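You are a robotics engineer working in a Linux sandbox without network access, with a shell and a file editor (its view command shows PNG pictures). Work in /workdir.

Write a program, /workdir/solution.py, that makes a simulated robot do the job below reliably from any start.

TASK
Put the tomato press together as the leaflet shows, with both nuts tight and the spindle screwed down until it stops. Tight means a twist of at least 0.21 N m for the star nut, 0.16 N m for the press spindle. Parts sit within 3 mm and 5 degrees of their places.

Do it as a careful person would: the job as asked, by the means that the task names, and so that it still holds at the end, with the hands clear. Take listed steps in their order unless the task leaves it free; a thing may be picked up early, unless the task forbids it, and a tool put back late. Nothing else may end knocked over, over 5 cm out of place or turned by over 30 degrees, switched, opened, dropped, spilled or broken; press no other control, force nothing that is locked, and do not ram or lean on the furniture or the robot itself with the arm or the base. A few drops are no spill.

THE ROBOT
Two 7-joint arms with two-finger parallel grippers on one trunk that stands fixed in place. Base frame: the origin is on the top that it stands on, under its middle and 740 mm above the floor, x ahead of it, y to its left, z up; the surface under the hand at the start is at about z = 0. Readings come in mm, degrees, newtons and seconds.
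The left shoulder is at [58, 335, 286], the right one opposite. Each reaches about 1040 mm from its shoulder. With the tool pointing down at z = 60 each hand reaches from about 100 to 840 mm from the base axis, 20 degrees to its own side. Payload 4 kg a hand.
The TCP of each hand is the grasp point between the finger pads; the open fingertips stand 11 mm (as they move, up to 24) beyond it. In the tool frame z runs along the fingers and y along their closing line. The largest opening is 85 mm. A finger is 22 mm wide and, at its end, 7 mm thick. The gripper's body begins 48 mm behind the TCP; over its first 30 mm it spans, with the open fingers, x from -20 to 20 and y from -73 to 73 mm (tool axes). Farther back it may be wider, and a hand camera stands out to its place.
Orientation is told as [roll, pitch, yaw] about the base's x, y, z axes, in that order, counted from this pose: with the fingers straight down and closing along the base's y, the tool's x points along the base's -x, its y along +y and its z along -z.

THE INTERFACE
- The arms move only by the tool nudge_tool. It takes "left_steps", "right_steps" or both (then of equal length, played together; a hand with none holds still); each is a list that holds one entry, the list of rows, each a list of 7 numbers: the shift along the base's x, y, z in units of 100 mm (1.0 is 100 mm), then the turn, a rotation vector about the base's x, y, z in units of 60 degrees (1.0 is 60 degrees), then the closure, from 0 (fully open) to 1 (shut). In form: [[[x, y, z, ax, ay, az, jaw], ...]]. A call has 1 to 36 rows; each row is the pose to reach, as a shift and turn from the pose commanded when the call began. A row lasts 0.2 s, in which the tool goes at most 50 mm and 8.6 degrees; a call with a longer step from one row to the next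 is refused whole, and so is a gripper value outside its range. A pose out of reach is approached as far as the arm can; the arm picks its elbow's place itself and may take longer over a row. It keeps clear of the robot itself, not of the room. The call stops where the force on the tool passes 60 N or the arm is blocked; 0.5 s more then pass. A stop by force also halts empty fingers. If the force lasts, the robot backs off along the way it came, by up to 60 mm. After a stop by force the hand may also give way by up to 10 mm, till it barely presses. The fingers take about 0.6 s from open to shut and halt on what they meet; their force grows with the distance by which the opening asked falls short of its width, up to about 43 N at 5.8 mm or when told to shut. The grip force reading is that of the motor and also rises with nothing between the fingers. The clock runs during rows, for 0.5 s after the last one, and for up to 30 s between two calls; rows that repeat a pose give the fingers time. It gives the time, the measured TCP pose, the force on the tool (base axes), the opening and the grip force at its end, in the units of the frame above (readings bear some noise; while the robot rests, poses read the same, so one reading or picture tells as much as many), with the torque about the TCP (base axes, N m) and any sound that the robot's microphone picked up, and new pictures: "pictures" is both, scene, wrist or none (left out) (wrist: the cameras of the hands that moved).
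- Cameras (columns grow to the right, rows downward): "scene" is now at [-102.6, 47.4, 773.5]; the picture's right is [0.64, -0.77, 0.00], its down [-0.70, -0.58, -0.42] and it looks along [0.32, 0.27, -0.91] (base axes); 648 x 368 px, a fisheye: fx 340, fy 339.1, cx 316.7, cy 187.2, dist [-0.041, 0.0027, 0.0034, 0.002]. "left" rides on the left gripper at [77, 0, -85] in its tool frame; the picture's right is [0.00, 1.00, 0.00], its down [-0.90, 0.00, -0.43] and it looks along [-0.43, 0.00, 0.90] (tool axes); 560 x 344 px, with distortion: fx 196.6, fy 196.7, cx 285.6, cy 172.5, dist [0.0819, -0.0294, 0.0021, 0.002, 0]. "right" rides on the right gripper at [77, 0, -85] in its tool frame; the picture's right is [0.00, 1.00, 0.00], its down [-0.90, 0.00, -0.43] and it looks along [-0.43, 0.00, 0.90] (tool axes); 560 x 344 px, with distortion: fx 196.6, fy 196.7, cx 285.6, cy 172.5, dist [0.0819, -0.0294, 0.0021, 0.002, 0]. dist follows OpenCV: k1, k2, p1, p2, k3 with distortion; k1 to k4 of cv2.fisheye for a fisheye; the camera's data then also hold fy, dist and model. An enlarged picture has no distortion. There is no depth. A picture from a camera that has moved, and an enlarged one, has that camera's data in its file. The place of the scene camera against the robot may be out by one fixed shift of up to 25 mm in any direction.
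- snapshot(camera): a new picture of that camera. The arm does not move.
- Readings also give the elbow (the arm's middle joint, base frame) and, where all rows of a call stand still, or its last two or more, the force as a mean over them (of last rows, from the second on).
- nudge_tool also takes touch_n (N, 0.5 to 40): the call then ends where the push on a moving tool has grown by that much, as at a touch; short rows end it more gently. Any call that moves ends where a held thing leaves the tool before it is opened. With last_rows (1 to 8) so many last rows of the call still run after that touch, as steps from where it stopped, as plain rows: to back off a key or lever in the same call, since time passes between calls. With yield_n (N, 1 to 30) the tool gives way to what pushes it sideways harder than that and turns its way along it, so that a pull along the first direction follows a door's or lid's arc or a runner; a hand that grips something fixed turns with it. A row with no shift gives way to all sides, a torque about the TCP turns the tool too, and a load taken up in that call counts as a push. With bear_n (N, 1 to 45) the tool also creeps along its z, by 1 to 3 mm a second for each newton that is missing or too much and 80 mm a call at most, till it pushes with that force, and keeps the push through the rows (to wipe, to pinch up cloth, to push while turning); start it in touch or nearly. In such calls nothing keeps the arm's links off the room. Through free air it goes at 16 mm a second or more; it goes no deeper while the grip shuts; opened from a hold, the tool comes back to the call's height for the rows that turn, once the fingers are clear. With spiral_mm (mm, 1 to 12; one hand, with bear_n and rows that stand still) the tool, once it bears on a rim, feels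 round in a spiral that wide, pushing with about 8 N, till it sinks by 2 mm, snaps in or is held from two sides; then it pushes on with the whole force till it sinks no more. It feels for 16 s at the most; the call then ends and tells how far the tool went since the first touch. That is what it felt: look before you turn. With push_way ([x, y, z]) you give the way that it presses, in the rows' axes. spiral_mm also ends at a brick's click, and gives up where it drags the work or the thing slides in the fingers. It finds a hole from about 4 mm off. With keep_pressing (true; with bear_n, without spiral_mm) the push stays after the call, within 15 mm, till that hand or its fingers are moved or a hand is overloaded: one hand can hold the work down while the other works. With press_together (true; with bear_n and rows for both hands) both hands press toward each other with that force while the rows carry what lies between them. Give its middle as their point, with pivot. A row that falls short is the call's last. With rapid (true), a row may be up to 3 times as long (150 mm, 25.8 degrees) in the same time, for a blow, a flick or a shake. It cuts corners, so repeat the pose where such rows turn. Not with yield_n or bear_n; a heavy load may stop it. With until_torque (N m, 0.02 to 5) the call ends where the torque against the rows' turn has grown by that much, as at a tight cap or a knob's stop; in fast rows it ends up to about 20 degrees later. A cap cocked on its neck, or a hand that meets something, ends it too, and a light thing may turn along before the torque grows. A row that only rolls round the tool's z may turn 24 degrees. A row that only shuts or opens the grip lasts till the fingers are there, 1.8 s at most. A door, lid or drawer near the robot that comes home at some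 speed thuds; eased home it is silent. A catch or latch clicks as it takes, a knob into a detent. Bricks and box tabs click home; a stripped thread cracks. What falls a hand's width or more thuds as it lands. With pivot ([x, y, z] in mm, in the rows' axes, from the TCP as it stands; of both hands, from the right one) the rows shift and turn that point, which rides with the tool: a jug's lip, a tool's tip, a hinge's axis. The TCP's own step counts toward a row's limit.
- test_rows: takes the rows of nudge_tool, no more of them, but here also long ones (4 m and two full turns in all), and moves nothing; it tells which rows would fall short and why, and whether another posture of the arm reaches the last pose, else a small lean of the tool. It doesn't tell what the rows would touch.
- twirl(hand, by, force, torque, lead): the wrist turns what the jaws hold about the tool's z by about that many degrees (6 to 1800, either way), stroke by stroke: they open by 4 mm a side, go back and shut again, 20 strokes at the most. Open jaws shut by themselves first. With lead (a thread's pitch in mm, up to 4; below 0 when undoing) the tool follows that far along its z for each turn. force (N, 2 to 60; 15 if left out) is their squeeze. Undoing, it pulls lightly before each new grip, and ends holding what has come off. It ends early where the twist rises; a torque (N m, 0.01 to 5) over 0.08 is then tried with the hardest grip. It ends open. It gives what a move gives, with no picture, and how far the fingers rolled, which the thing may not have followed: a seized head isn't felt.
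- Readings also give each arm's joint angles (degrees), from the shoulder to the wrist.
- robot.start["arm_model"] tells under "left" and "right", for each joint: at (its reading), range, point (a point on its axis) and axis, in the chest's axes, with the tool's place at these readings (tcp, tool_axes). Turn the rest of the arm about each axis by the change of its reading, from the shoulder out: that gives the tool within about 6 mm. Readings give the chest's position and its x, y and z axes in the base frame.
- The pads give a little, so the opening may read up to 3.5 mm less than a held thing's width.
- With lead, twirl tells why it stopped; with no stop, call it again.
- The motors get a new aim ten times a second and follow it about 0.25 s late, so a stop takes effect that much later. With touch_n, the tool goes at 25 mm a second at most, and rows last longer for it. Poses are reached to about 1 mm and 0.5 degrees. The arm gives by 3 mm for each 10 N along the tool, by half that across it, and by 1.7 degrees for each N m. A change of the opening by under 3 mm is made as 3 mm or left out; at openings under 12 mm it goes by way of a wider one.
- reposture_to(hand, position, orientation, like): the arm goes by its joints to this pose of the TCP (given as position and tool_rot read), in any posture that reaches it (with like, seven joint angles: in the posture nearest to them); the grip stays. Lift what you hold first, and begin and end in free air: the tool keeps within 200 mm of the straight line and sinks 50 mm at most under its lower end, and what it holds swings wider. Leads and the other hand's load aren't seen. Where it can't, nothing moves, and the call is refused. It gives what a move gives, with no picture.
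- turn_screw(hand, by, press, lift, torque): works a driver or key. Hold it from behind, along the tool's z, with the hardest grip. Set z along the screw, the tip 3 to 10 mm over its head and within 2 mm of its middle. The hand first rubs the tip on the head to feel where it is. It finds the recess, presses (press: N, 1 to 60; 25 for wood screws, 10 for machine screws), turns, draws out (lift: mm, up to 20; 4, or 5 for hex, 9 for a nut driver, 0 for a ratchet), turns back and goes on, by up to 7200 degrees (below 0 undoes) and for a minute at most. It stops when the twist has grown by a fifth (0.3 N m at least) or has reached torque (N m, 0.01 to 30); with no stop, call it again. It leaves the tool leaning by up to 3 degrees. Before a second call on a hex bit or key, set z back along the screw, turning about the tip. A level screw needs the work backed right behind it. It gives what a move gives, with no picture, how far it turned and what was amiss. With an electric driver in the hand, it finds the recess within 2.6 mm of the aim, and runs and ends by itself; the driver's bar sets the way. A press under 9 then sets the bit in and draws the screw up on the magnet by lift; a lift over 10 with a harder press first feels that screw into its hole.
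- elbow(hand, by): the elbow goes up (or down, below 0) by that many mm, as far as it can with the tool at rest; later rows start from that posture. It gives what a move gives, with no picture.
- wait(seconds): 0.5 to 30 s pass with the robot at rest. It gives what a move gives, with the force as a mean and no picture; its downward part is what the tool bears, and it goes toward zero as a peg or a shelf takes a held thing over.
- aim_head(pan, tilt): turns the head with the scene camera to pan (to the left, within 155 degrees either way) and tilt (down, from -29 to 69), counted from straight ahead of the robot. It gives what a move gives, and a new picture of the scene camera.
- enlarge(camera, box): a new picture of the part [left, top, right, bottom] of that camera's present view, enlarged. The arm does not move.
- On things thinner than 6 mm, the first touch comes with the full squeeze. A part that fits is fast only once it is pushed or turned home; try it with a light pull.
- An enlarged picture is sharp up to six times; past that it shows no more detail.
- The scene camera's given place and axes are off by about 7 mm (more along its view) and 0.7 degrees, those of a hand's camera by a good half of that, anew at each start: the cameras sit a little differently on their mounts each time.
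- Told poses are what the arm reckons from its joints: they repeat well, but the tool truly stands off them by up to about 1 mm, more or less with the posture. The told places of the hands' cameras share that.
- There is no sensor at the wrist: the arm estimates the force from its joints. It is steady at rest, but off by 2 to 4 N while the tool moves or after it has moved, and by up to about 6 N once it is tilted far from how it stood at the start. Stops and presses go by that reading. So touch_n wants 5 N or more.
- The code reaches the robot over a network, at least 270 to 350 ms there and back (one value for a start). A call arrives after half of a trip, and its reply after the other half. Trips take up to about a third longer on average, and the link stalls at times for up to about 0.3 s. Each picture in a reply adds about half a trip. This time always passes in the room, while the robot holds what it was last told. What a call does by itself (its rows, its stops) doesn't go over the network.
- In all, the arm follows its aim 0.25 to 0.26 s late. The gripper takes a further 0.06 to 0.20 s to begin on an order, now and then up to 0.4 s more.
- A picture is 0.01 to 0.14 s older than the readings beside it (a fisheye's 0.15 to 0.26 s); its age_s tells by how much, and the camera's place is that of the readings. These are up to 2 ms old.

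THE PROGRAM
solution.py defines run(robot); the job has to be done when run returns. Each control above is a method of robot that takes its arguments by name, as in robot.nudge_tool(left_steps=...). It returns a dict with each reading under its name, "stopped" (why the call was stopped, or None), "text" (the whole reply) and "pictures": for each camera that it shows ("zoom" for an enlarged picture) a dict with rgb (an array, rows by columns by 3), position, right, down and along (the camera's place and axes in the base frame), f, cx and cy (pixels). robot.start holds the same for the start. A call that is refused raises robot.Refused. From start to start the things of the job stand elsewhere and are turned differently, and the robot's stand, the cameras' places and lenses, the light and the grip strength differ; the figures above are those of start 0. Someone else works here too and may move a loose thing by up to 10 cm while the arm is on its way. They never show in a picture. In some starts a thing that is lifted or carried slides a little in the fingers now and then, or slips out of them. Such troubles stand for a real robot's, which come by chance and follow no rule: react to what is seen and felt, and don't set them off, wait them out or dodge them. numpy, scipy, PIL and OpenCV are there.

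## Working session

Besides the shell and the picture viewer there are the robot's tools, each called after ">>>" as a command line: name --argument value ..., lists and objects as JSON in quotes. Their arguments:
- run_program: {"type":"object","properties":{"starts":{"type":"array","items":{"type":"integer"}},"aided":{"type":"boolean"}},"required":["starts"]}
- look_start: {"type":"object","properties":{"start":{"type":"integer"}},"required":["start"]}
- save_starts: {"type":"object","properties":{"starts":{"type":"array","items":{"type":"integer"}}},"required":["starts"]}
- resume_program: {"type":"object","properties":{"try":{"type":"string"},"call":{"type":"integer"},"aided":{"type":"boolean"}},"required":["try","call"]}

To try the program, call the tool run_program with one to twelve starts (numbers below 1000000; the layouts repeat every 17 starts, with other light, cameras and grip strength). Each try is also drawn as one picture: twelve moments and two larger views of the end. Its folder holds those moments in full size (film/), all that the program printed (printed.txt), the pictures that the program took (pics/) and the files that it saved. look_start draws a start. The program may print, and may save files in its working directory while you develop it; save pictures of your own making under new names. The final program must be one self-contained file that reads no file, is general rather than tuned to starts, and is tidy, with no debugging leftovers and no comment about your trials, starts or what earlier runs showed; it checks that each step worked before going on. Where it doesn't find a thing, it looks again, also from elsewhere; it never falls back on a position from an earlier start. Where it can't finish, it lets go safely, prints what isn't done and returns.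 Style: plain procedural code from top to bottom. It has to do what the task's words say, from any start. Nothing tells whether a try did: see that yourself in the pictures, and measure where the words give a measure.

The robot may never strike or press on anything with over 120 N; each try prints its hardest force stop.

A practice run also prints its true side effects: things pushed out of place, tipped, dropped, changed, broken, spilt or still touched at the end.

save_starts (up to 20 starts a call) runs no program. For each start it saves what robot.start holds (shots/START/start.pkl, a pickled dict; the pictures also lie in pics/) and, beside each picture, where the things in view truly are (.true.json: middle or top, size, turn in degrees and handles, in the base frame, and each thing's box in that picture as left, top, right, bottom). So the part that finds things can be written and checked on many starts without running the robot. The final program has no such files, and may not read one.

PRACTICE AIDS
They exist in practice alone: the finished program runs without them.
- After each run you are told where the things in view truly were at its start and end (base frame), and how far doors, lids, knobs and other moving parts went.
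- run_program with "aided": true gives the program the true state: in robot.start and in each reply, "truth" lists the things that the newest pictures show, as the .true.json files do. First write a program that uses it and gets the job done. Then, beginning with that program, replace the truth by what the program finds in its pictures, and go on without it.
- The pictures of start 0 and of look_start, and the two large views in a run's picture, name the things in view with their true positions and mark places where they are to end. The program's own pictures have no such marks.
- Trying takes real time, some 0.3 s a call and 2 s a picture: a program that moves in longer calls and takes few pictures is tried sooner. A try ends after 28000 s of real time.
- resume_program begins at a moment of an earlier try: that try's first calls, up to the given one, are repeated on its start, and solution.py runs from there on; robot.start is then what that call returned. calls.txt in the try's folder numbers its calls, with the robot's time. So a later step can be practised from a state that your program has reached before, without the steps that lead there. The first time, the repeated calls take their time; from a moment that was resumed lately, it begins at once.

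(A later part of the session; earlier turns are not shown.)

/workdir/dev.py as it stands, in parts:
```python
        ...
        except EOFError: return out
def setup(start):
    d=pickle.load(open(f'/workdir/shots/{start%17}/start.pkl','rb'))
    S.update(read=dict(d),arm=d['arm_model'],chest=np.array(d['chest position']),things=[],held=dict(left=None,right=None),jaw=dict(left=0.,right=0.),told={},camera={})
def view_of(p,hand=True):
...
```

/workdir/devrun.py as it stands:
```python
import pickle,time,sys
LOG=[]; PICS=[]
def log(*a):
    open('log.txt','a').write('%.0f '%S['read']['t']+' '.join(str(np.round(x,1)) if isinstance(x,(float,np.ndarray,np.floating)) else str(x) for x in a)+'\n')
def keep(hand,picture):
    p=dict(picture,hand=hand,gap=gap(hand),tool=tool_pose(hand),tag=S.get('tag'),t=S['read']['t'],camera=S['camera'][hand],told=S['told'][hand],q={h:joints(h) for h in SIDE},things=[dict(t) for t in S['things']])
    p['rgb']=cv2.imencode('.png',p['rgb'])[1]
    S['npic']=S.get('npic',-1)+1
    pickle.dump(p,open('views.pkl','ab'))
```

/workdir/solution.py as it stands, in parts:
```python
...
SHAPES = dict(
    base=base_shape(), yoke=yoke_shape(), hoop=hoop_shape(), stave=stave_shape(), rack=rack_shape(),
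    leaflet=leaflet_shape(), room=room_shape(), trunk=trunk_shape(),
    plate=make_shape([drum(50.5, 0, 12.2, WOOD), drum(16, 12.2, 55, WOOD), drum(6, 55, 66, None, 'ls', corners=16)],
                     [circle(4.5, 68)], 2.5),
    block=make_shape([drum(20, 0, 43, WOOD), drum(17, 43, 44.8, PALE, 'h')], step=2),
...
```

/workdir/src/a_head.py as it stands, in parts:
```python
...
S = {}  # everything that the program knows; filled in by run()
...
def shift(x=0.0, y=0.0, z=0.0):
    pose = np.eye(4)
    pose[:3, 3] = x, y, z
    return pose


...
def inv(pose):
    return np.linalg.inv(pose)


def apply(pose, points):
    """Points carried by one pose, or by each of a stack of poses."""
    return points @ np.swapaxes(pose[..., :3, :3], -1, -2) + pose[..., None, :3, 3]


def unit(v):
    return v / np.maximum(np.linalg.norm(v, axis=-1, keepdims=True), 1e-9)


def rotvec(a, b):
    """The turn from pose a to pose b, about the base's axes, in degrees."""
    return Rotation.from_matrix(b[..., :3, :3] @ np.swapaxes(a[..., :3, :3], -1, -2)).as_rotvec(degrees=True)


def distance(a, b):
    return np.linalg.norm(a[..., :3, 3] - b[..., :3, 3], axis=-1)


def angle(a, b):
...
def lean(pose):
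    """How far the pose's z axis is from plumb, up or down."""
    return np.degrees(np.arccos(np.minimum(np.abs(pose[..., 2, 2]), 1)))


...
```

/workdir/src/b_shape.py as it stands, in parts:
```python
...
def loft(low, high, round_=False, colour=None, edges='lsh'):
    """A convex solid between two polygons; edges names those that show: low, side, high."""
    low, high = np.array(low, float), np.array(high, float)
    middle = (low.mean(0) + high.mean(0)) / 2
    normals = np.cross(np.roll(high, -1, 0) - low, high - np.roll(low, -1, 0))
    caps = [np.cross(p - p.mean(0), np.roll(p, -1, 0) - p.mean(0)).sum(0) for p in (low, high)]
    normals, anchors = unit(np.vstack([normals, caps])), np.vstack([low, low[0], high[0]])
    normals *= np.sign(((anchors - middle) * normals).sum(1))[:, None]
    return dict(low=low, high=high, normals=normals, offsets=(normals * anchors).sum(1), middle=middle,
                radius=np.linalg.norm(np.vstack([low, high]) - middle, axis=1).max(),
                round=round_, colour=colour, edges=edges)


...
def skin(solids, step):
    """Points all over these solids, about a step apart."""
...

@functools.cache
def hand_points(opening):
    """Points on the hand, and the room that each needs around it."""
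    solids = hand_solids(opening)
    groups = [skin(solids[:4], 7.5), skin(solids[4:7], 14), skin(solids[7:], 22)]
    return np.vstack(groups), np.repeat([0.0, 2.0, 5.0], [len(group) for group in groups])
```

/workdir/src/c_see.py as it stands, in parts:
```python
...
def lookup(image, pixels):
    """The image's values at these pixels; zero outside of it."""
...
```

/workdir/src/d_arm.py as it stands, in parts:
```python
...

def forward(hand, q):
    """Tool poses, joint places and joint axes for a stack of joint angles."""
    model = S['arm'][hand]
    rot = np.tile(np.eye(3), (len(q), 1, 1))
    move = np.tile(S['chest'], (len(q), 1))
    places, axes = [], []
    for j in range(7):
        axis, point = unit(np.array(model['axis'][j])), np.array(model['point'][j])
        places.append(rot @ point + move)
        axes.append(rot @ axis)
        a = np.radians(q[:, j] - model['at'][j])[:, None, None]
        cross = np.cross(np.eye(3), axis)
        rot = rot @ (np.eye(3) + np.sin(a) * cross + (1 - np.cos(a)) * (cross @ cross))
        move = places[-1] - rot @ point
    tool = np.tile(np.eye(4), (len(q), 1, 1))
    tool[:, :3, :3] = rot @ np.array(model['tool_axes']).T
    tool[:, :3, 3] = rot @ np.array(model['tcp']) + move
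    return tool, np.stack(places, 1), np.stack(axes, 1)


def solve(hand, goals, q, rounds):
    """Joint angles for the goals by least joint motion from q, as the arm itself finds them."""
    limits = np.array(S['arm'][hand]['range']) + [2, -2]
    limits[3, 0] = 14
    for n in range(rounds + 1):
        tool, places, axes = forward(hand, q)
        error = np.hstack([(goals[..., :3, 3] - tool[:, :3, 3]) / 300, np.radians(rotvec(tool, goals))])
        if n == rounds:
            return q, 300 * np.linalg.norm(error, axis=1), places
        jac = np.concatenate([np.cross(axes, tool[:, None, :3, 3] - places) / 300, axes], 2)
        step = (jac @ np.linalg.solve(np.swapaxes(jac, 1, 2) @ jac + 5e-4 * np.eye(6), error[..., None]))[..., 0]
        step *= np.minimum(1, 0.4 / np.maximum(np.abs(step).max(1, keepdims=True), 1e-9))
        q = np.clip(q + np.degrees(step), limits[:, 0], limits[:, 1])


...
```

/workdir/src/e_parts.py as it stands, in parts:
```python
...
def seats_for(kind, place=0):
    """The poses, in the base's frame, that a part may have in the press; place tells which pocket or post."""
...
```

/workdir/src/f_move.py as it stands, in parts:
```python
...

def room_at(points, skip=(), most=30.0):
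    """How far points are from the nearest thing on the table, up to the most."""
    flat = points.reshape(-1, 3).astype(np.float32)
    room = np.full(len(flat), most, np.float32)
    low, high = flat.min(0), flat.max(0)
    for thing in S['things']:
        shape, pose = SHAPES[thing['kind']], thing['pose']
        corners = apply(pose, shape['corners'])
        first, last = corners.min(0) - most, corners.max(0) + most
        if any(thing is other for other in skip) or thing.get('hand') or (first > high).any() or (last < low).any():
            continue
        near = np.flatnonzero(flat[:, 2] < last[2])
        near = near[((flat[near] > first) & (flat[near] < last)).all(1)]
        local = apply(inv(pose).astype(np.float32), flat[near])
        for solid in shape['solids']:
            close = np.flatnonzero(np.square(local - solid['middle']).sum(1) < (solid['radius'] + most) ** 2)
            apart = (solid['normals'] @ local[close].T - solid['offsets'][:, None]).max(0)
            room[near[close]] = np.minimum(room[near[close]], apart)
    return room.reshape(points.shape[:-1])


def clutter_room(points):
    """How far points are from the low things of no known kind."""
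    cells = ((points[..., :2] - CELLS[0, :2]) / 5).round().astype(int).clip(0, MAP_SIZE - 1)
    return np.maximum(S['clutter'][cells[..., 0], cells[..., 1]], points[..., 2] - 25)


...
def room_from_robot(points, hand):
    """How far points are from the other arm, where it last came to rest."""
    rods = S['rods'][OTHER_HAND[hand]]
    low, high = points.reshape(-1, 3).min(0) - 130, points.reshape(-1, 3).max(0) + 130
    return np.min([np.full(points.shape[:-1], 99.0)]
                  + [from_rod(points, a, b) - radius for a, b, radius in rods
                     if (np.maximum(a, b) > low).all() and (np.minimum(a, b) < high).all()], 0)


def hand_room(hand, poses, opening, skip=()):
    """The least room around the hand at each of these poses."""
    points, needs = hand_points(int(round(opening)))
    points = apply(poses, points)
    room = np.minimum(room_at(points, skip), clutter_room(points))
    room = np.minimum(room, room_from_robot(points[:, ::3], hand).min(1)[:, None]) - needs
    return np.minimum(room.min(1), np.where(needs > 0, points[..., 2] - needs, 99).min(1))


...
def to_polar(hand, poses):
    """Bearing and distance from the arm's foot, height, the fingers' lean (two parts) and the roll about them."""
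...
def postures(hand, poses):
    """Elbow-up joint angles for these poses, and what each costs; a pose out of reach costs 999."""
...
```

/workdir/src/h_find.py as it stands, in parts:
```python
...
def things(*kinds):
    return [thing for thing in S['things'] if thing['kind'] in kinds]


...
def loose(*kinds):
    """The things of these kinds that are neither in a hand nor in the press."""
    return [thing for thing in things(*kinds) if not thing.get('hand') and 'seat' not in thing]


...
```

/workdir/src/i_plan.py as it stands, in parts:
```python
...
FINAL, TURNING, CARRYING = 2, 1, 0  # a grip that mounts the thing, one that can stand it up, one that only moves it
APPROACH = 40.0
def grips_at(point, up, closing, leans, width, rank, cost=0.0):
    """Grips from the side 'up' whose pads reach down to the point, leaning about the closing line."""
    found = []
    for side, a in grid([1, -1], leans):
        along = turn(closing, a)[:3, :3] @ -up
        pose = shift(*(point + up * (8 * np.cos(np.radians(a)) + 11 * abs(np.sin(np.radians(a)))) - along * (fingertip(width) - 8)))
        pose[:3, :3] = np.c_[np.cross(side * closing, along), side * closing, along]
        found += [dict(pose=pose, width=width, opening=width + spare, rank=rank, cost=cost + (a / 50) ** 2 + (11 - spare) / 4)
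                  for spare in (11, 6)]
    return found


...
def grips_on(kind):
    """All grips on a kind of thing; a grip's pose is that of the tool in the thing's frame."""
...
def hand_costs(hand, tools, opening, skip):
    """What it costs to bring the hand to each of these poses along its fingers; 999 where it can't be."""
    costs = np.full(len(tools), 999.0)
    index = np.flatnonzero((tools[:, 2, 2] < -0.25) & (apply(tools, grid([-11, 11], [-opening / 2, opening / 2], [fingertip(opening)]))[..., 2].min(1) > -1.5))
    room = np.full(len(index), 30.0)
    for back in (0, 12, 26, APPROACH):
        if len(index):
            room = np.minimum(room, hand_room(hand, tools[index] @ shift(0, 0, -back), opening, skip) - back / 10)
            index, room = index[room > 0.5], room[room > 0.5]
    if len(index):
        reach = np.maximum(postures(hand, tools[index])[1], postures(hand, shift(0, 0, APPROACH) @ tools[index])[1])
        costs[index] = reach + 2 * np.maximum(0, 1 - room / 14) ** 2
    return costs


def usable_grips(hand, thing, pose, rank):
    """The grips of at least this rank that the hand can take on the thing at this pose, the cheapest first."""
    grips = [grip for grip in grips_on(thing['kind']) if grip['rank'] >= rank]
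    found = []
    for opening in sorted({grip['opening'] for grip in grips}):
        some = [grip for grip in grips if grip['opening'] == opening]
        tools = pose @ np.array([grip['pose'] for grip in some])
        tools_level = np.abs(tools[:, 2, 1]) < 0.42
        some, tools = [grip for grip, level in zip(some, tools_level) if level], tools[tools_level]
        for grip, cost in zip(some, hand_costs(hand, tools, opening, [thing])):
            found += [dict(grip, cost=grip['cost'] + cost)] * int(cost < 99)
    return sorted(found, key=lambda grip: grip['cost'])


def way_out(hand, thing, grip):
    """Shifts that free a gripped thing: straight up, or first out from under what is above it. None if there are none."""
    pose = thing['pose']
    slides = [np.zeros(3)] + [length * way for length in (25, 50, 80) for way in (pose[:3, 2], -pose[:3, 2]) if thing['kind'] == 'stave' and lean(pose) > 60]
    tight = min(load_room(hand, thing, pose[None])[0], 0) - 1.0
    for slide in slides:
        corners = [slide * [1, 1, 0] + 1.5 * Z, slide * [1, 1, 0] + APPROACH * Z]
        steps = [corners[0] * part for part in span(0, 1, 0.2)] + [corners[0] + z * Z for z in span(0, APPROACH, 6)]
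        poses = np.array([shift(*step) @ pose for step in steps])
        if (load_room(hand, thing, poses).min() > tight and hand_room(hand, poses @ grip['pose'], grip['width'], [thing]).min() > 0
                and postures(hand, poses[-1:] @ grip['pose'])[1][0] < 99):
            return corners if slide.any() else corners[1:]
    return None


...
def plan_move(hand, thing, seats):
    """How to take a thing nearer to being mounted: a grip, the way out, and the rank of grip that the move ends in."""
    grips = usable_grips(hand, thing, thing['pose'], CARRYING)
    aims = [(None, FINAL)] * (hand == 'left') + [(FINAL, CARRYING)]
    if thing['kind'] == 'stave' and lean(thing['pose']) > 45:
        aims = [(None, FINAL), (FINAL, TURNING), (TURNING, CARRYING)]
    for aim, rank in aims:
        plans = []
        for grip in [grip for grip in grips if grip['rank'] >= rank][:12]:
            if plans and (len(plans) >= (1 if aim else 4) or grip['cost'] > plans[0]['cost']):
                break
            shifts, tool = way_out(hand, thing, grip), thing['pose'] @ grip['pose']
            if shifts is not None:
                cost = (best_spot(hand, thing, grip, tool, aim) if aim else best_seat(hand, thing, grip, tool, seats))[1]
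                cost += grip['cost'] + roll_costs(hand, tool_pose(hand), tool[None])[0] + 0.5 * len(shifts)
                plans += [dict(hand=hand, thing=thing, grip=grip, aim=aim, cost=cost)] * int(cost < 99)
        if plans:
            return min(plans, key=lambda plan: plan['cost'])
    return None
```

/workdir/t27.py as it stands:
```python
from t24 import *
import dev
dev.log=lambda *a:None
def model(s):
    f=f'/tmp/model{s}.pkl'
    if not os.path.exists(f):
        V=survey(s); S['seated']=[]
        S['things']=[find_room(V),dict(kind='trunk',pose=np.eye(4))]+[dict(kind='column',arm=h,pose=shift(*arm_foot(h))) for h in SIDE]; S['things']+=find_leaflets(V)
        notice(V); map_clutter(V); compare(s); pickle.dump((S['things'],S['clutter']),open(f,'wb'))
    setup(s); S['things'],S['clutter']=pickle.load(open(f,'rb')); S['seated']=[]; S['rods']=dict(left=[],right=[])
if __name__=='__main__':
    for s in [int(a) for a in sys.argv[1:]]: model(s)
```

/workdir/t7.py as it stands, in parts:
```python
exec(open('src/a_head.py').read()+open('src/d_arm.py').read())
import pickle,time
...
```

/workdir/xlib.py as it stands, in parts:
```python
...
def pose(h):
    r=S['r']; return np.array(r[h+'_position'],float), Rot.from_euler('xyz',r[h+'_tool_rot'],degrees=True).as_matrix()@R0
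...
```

```bash
cd /workdir && python3 - <<'E'
s=open('src/f_move.py').read()
a=s.index('def room_at('); b=s.index('def clutter_room(')
s=s[:a]+'''def bounds(thing):
    """The corners of the box round a thing, and the inverse of its pose."""
    if thing.get('bounds', [None])[0] is not thing['pose']:
        corners = apply(thing['pose'], SHAPES[thing['kind']]['corners']).astype(np.float32)
        thing['bounds'] = thing['pose'], corners.min(0), corners.max(0), inv(thing['pose']).astype(np.float32)
    return thing['bounds'][1:]


def room_at(points, skip=(), most=20):
    """How far points are from the nearest thing on the table, up to the most."""
    flat = np.ascontiguousarray(points.reshape(-1, 3).T, np.float32)
    room = np.full(flat.shape[1], most, np.float32)
    low, high = flat.min(1) - most, flat.max(1) + most
    for thing in S['things']:
        first, last, back = bounds(thing)
        if (first > high).any() or (last < low).any() or thing.get('hand') or any(thing is other for other in skip):
            continue
        near = np.flatnonzero(((flat > first[:, None] - most) & (flat < last[:, None] + most)).all(0))
        local = back[:3, :3] @ flat[:, near] + back[:3, 3:]
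        for solid in SHAPES[thing['kind']]['solids'] if len(near) else []:
            close = np.flatnonzero(((local > solid['box'][0] - most) & (local < solid['box'][1] + most)).all(0))
            apart = (solid['planes'][:, :3] @ local[:, close] - solid['planes'][:, 3:]).max(0)
            room[near[close]] = np.minimum(room[near[close]], apart)
    return room.reshape(points.shape[:-1])


'''+s[b:]
s=s.replace('''    cells = ((points[..., :2] - CELLS[0, :2]) / 5).round().astype(int).clip(0, MAP_SIZE - 1)
    return np.maximum(S['clutter'][cells[..., 0], cells[..., 1]], points[..., 2] - 25)''','''    cells = (points[..., 1::-1] - CELLS[0, :2]) / 5
    return np.maximum(lookup(S['clutter'], cells), points[..., 2] - 25)''')
s=s.replace("    low, high = points.reshape(-1, 3).min(0) - 130, points.reshape(-1, 3).max(0) + 130\n","    flat = np.ascontiguousarray(points.reshape(-1, 3).T)\n    low, high = flat.min(1) - 130, flat.max(1) + 130\n")
s=s.replace("np.where(needs > 0, points[..., 2] - needs, 99)","np.where(needs > 0, points[..., 2] + 2, 99)")
s=s.replace("room_at(points, skip), clutter_room(points))","room_at(points, skip, 23), clutter_room(points))")
open('src/f_move.py','w').write(s)
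s=open('src/b_shape.py').read()
s=s.replace('''    return dict(low=low, high=high, normals=normals, offsets=(normals * anchors).sum(1), middle=middle,
                radius=np.linalg.norm(np.vstack([low, high]) - middle, axis=1).max(),
                round=round_, colour=colour, edges=edges)''','''    corners, offsets = np.vstack([low, high]), (normals * anchors).sum(1)
    return dict(low=low, high=high, normals=normals, offsets=offsets, planes=np.c_[normals, offsets].astype(np.float32),
                middle=middle, radius=np.linalg.norm(corners - middle, axis=1).max(), round=round_, colour=colour, edges=edges,
                box=np.array([corners.min(0), corners.max(0)], np.float32)[..., None])''')
s=s.replace("groups = [skin(solids[:4], 7.5), skin(solids[4:7], 14), skin(solids[7:], 22)]","groups = [skin(solids[:4], 8.5), skin(solids[4:7], 18), skin(solids[7:], 30)]")
open('src/b_shape.py','w').write(s)
s=open('src/d_arm.py').read()
a=s.index('def forward('); b=s.index('def solve(')
s=s[:a]+'''@functools.cache
def joint_table(hand):
    """For each joint: its reading in the arm's model, a point on its axis, the axis, and that as a cross product."""
    model = S['arm'][hand]
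    axes = unit(np.array(model['axis'], float))
    return [(at, np.array(point), axis, np.cross(np.eye(3), axis)) for at, point, axis in zip(model['at'], model['point'], axes)]


def forward(hand, q):
    """Tool poses, joint places and joint axes for a stack of joint angles."""
    rot, move = np.eye(3) * np.ones((len(q), 1, 1)), S['chest']
    places, axes = np.zeros((2, len(q), 7, 3))
    for j, (at, point, axis, cross) in enumerate(joint_table(hand)):
        places[:, j], axes[:, j] = rot @ point + move, rot @ axis
        a = np.radians(q[:, j] - at)[:, None, None]
        rot = rot + rot @ (np.sin(a) * cross + (1 - np.cos(a)) * (cross @ cross))
        move = places[:, j] - rot @ point
    tool = np.eye(4) * np.ones((len(q), 1, 1))
    tool[:, :3, :3] = rot @ np.array(S['arm'][hand]['tool_axes']).T
    tool[:, :3, 3] = rot @ np.array(S['arm'][hand]['tcp']) + move
    return tool, places, axes


'''+s[b:]
s=s.replace("        if n == rounds:\n","        if n == rounds or np.abs(error).max() < 2e-4:\n")
open('src/d_arm.py','w').write(s)
s=open('src/a_head.py').read()
a=s.index('def rotvec('); b=s.index('def distance(')
s=s[:a]+'''def rotvec(a, b):
    """The turn from pose a to pose b, about the base's axes, in degrees."""
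    r = b[..., :3, :3] @ np.swapaxes(a[..., :3, :3], -1, -2)
    sine = np.stack([r[..., 2, 1] - r[..., 1, 2], r[..., 0, 2] - r[..., 2, 0], r[..., 1, 0] - r[..., 0, 1]], -1) / 2
    size = np.arctan2(np.linalg.norm(sine, axis=-1), (np.trace(r, axis1=-2, axis2=-1) - 1) / 2)
    return np.degrees(unit(sine + 2e-9 * Z) * size[..., None])


'''+s[b:]
open('src/a_head.py','w').write(s)
s=open('src/i_plan.py').read()
s=s.replace("for back in (0, 12, 26, APPROACH):","for back in (0, APPROACH):")
s=s.replace("        reach = np.maximum(postures(hand, tools[index])[1], postures(hand, shift(0, 0, APPROACH) @ tools[index])[1])\n","        reach = postures(hand, np.vstack([tools[index], shift(0, 0, APPROACH) @ tools[index]]))[1].reshape(2, -1).max(0)\n")
a=s.index('def usable_grips('); b=s.index('def way_out(')
s=s[:a]+'''def usable_grips(hand, thing, pose, rank):
    """The grips of this rank that the hand can take on the thing at this pose, the cheapest first."""
    grips = [grip for grip in grips_on(thing['kind']) if grip['rank'] == rank and abs(pose[2, :3] @ grip['pose'][:3, 1]) < 0.42]
    found = []
    for spare in (11, 6):
        for width in {grip['width'] for grip in grips}:
            some = [grip for grip in grips if grip['width'] == width]
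            costs = hand_costs(hand, pose @ np.array([grip['pose'] for grip in some]), width + spare, [thing])
            found += [dict(grip, opening=width + spare, cost=grip['cost'] + cost) for grip, cost in zip(some, costs) if cost < 99]
        if found:
            break
    return sorted(found, key=lambda grip: grip['cost'])


'''+s[b:]
s=s.replace('''        found += [dict(pose=pose, width=width, opening=width + spare, rank=rank, cost=cost + (a / 50) ** 2 + (11 - spare) / 4)
                  for spare in (11, 6)]''','''        found.append(dict(pose=pose, width=width, rank=rank, cost=cost + (a / 50) ** 2))''')
a=s.index("    grips = usable_grips(hand, thing, thing['pose'], CARRYING)"); b=s.index("            if plans and (len")
s=s[:a]+'''    aims = [(None, FINAL), (FINAL, TURNING), (FINAL, FINAL), (FINAL, CARRYING)]
    if thing['kind'] == 'stave' and lean(thing['pose']) > 45:
        aims = [(FINAL, TURNING), (TURNING, TURNING), (TURNING, CARRYING)]
    for aim, rank in aims:
        plans = []
        for grip in usable_grips(hand, thing, thing['pose'], rank)[:8] if aim or hand == 'left' else []:
'''+s[b:]
open('src/i_plan.py','w').write(s)
s=open('dev.py').read()
s=s.replace("def setup(start):\n","def setup(start):\n    joint_table.cache_clear()\n")
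open('dev.py','w').write(s)
E
python3 -c "
from dev import *
print(len(hand_points(40)[0]))"; python3 -m cProfile -s tottime t28.py 11 | head -16 | cut -c1-350
```

```text
505
11 3 pl:l/20/4.2  bl:l/0/3.2  st:l2/33/3.8 l/15/2.0  st:l2/33/2.0 l/15/2.5  st:l1/0/2.8 l2/33/1.5 l/15/2.6  st:l2/35/3.1 l/0/2.6  st:l1/18/3.2 l2/33/1.5 l/0/2.6  st:l2/33/1.8 l/0/2.6  st:l2/33/2.5 l/15/2.9  st:l1/0/2.7 l2/33/1.5 l/15/3.1  st:l2/33/2.9 l2/57/1.6 l2/57/1.6 l2/57/1.6  st:l/15/3.3  ho:l2/25/3.2 l/0/4.0  yo:l/0/2.6  nu:l/0/3.7  nu:l/0/2
         3241836 function calls (3225638 primitive calls) in 3.669 seconds

   Ordered by: internal time

   ncalls  tottime  percall  cumtime  percall filename:lineno(function)
     1297    0.476    0.000    0.799    0.001 f_move.py:13(room_at)
     2396    0.419    0.000    0.447    0.000 d_arm.py:20(forward)
   131467    0.201    0.000    0.201    0.000 {method 'reduce' of 'numpy.ufunc' objects}
    14072    0.159    0.000    0.230    0.000 _index_tricks_impl.py:344(__getitem__)
      335    0.096    0.000    0.875    0.003 d_arm.py:35(solve)
     3991    0.086    0.000    0.092    0.000 a_head.py:42(apply)
    13828    0.084    0.000    0.119    0.000 function_base.py:26(linspace)
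    31879    0.081    0.000    0.153    0.000 _linalg.py:2623(norm)
      847    0.074    0.000    0.163    0.000 f_move.py:92(to_polar)
     4479    0.072    0.000    0.207    0.000 numeric.py:1556(cross)
```

```bash
cd /workdir && cat > t29.py <<'E'
from t27 import *
model(11); th=loose('stave')[0]
g=[g for g in grips_on('stave') if g['rank']==FINAL][:6]
b=things('base')[0]['pose']
for k in (7,8,9):
  for gg in g[:3]:
    T=b@seats_for('stave',k)@gg['pose']; T=T[T[:,2,2]<0]
    q,c=postures('left',T); print(k,hand_room('left',T,16,[th]),to_polar('left',T)[:,[1,5]].round().tolist(),c,q.round().tolist())
E
python3 t29.py;(python3 t28.py 0 1 2 3 4 5 6 7 8 > /tmp/a.txt &  python3 t28.py 9 10 11 12 13 14 15 16 > /tmp/b.txt; wait; cat /tmp/a.txt /tmp/b.txt) | sed 's#/[0-9.]* # #g'
```

```text
7 [18. 18.] [[218.0, 44.0], [218.0, -136.0]] [999. 999.] [[-48.0, 8.0, -1.0, 141.0, 0.0, 31.0, -44.0], [-48.0, 8.0, -1.0, 141.0, 0.0, 31.0, 136.0]]
7 [18. 18.] [[215.0, 44.0], [222.0, -137.0]] [999.     0.76] [[-23.0, 3.0, 4.0, 143.0, 33.0, 24.0, -94.0], [-62.0, 16.0, -4.0, 131.0, -10.0, 45.0, 155.0]]
7 [18. 18.] [[222.0, 43.0], [215.0, -136.0]] [  0.55 999.  ] [[-62.0, 16.0, -4.0, 131.0, -10.0, 45.0, -25.0], [-23.0, 3.0, 4.0, 143.0, 33.0, 24.0, 86.0]]
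8 [18. 18.] [[203.0, 89.0], [203.0, -91.0]] [999. 999.] [[-38.0, 6.0, -1.0, 143.0, 0.0, 30.0, -89.0], [-38.0, 6.0, -1.0, 143.0, 0.0, 30.0, 91.0]]
8 [18. 18.] [[203.0, 90.0], [203.0, -92.0]] [999. 999.] [[-11.0, 10.0, 4.0, 142.0, 23.0, 36.0, -131.0], [-65.0, 10.0, -6.0, 142.0, -22.0, 36.0, 132.0]]
8 [18. 18.] [[203.0, 88.0], [203.0, -90.0]] [999. 999.] [[-65.0, 10.0, -6.0, 142.0, -22.0, 36.0, -48.0], [-11.0, 10.0, 4.0, 142.0, 23.0, 36.0, 49.0]]
9 [18. 18.] [[217.0, 135.0], [217.0, -45.0]] [999. 999.] [[-29.0, 8.0, -1.0, 142.0, 0.0, 31.0, -135.0], [-29.0, 8.0, -1.0, 142.0, 0.0, 31.0, 45.0]]
9 [18. 18.] [[220.0, 135.0], [214.0, -46.0]] [  0.75 999.  ] [[-13.0, 16.0, 3.0, 132.0, 11.0, 45.0, -155.0], [-57.0, 3.0, -9.0, 143.0, -33.0, 25.0, 96.0]]
9 [18. 18.] [[214.0, 134.0], [220.0, -45.0]] [999.     0.57] [[-57.0, 3.0, -9.0, 143.0, -33.0, 25.0, -84.0], [-13.0, 16.0, 3.0, 132.0, 11.0, 45.0, 25.0]]
0 2 pl:l2/40 l/20  bl:l/20  st:l/0  st:l2/35 l/15  st:l2/33 l/0  st:l2/33 l/0  st:l2/33 l/0  st:l2/33 l/0  st:l2/33 l/0  st:l2/33 l/0  st:l1/30 l2/33 l/0  st:FAIL[[288, 1072, 5]] ho:l2/25 l/0  yo:FAIL[] nu:l/0  nu:l/0  sp:l2/0 l/72 
1 2 pl:l/20  bl:l/0  st:l/0  st:l/0  st:l2/33 l/15  st:l1/0 l2/33 l/0  st:l2/33 l/15  st:l1/15 l2/33 l/15  st:l1/0 l2/33 l/0  st:l1/15 l2/33 l/0  st:l1/0 l2/33 l/0  st:l2/33 l/0  ho:l/0  yo:l/0  nu:l2/40 l/0  nu:l2/20 l/0  sp:l2/0 l/72 
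2 2 pl:l/20  bl:l/20  st:l/15  st:l1/2 l2/33 l/15  st:l2/33 l/15  st:l2/33 l/0  st:l1/0 l2/33 l/0  st:l2/33 l/0  st:l2/33 l/15  st:l2/33 l/0  st:l2/33 l/15  st:l2/33 l/0  ho:l2/25 l/0  yo:l/0  nu:l/0  nu:l/0  sp:l2/0 l/72 
3 2 pl:l/0  bl:l/0  st:l/15  st:l2/33 l/15  st:l2/33 l/0  st:l2/33 l/15  st:l2/33 l/15  st:l2/33 l/15  st:l1/0 l2/33 l/15  st:l2/33 l/0  st:FAIL[[609, 398, 5], [715, 642, 5]] st:FAIL[[715, 642, 5]] ho:l/0  yo:l/0  nu:l2/40 l/0  nu:l/0  sp:l2/0 l/72 
4 2 pl:l2/40 l/20  bl:l/20  st:l/15  st:l2/44 l/15  st:l1/18 l2/34 l/0  st:l1/15 l2/33 l/15  st:l2/33 l/15  st:l2/33 l/15  st:l2/33 l/15  st:l2/33 l2/57 l2/57 l2/57  st:l2/57 l2/57 l2/57 l2/57  st:l/15  ho:l/0  yo:l/0  nu:l/0  nu:l/0  sp:l2/0 l/72 
5 2 pl:l/20  bl:l/0  st:l2/33 l/15  st:l2/30 l/15  st:l2/33 l/15  st:l2/33 l/0  st:l2/33 l/0  st:l1/0 l2/33 l/0  st:l2/33 l/15  st:l1/0 l2/33 l/15  st:l2/33 l/15  st:FAIL[[299, 778, 5]] ho:l2/25 l/0  yo:l/0  nu:l/0  nu:l/0  sp:l2/40 l/72 
6 2 pl:l/20  bl:l2/40 l/20  st:l2/33 l/15  st:l2/33 l/15  st:l2/33 l/15  st:l2/33 l/15  st:l2/33 l/15  st:l2/33 l/15  st:l2/33 l/15  st:l2/33 l/15  st:l2/33 l/15  st:l2/33 l/0  ho:l/0  yo:l/0  nu:l2/40 l2/0 l2/0 l2/0  nu:l/0  sp:l2/0 l/72 
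7 2 pl:l/20  bl:l/0  st:l1/15 l2/33 l/15  st:l2/33 l/0  st:l2/33 l/15  st:l2/33 l/0  st:l2/33 l/0  st:l2/33 l/0  st:FAIL[[661, 535, 5], [822, 536, 50], [838, 577, 5], [716, 557, 5]] st:l1/0 l2/33 l/0  st:FAIL[[822, 536, 50], [838, 577, 5]] st:FAIL[[838, 577, 5]] ho:l2/25 l/0  yo:l/0  nu:l/0  nu:l2/20 l/0  sp:l/72 
8 2 pl:l/20  bl:l/0  st:l/15  st:l/0  st:l2/37 l/15  st:l2/33 l/0  st:l1/0 l2/33 l/0  st:l2/33 l/15  st:l2/33 l/15  st:l1/0 l2/33 l/0  st:l2/33 l2/57 l2/57 l2/57  st:l/0  ho:l/0  yo:l/0  nu:l2/40 l/0  nu:l/0  sp:l2/0 l/72 
9 2 pl:l/20  bl:l/20  st:l/15  st:l2/33 l/15  st:l2/36 l/15  st:l2/33 l/0  st:l2/32 l/0  st:l1/0 l2/33 l/0  st:l1/0 l2/33 l/0  st:l1/0 l2/33 l/0  st:l2/33 l/0  st:l2/33 l/15  ho:l2/25 l/0  yo:l/15  nu:l/0  nu:l/0  sp:l2/0 l/72 
10 1 pl:l/20  bl:l/0  st:l/15  st:l/0  st:l/0  st:l/0  st:l/15  st:l2/33 l/0  st:l2/33 l/15  st:l2/33 l/0  st:l2/33 l/0  st:FAIL[[276, 1071, 15]] ho:l2/25 l/0  yo:l/0  nu:l/0  nu:l/0  sp:l2/20 l/72 
11 2 pl:l/20  bl:l/0  st:l2/33 l/15  st:l2/33 l/15  st:l1/0 l2/33 l/15  st:l2/35 l/0  st:l1/18 l2/33 l/0  st:l2/33 l/0  st:l2/33 l/15  st:l1/0 l2/33 l/15  st:l2/33 l2/57 l2/57 l2/57  st:l/15  ho:l2/25 l/0  yo:l/0  nu:l/0  nu:l/0  sp:l2/0 l/72 
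12 2 pl:l/20  bl:l/20  st:l2/33 l/15  st:l2/33 l/15  st:l2/33 l/0  st:l2/33 l/0  st:l2/33 l/0  st:l2/36 l/0  st:l1/0 l2/33 l/0  st:l2/44 l/15  st:l2/33 l/0  st:FAIL[[307, 826, 5]] ho:l2/25 l/0  yo:l/0  nu:l2/20 l/0  nu:FAIL[] sp:r2/20 l/72 
13 2 pl:l/20  bl:l/0  st:l2/29 l/15  st:l2/33 l/15  st:l2/33 l/0  st:l2/33 l/0  st:l2/33 l/0  st:l2/33 l/15  st:l2/33 l/15  st:l2/33 l2/57 l2/57 l2/57  st:l/15  st:l2/33 l/15  ho:l/0  yo:FAIL[[441, 1010, 32]] nu:l2/20 l/0  nu:l/0  sp:l/72 
14 2 pl:l/20  bl:l/20  st:l2/33 l/15  st:l2/35 l/0  st:l2/33 l/15  st:l1/15 l2/33 l/0  st:l2/33 l/15  st:l2/33 l/0  st:l1/0 l2/33 l/0  st:l2/33 l/15  st:l2/44 l/0  st:FAIL[[152, 853, 5]] ho:l2/25 l/0  yo:l/0  nu:l/0  nu:FAIL[] sp:l2/20 l/72 
15 2 pl:l/20  bl:l/20  st:l2/33 l/15  st:l2/33 l/15  st:l2/33 l/15  st:l2/33 l/0  st:l1/18 l2/33 l/0  st:l1/0 l2/33 l/0  st:l2/33 l/15  st:l2/33 l/0  st:l2/55 l/15  st:FAIL[[448, 600, 5]] ho:l/0  yo:l/0  nu:l2/40 l/0  nu:l/0  sp:l/0 
16 1 pl:l/0  bl:l2/40 l/20  st:l/15  st:l/0  st:l2/33 l/0  st:l2/33 l/0  st:l1/0 l2/33 l/0  st:l2/33 l/0  st:l2/33 l/15  st:l1/0 l2/33 l/15  st:l1/0 l2/33 l/0  st:l2/33 l/0  ho:l/0  yo:l/0  nu:l/0  nu:l/0  sp:FAIL[[100, 20, 18]]
```

```bash
cd /workdir; ls; wc -l src/*.py; cat build.py
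```

```text
basepar.pkl
build.py
dev.py
devrun.py
fingpar.pkl
fix008L.npy
fix008R.npy
lst.py
mont.py
pics
runs
shots
solution.py
src
start0
t1.py
t10.py
t11.py
t12.py
t13.py
t14.py
t15.py
t16.py
t17.py
t18.py
t19.py
t2.py
t20.py
t21.py
t22.py
t23.py
t24.py
t25.py
t26.py
t27.py
t28.py
t29.py
t3.py
t4.py
t5.py
t6.py
t7.py
t8.py
t9.py
x1.py
x2.py
xlib.py
   91 src/a_head.py
  152 src/b_shape.py
  186 src/c_see.py
  111 src/d_arm.py
  131 src/e_parts.py
  202 src/f_move.py
   46 src/g_look.py
  301 src/h_find.py
  170 src/i_plan.py
 1390 total
"""build.py [FILE]: src/*.py (+ devrun.py + FILE) -> solution.py;  build.py final: strip dev lines"""
import sys,glob,re
a=sys.argv[1] if len(sys.argv)>1 else None
s=''.join(open(f).read() for f in sorted(glob.glob('/workdir/src/*.py')))
if a=='final': s=''.join(l for l in s.splitlines(True) if not l.rstrip().endswith('#dev'))
else: s+='\n'+open('/workdir/devrun.py').read()+(open(a).read() if a else '')
compile(s,'solution.py','exec'); open('/workdir/solution.py','w').write(s); print(len(s.splitlines()),'lines')
```

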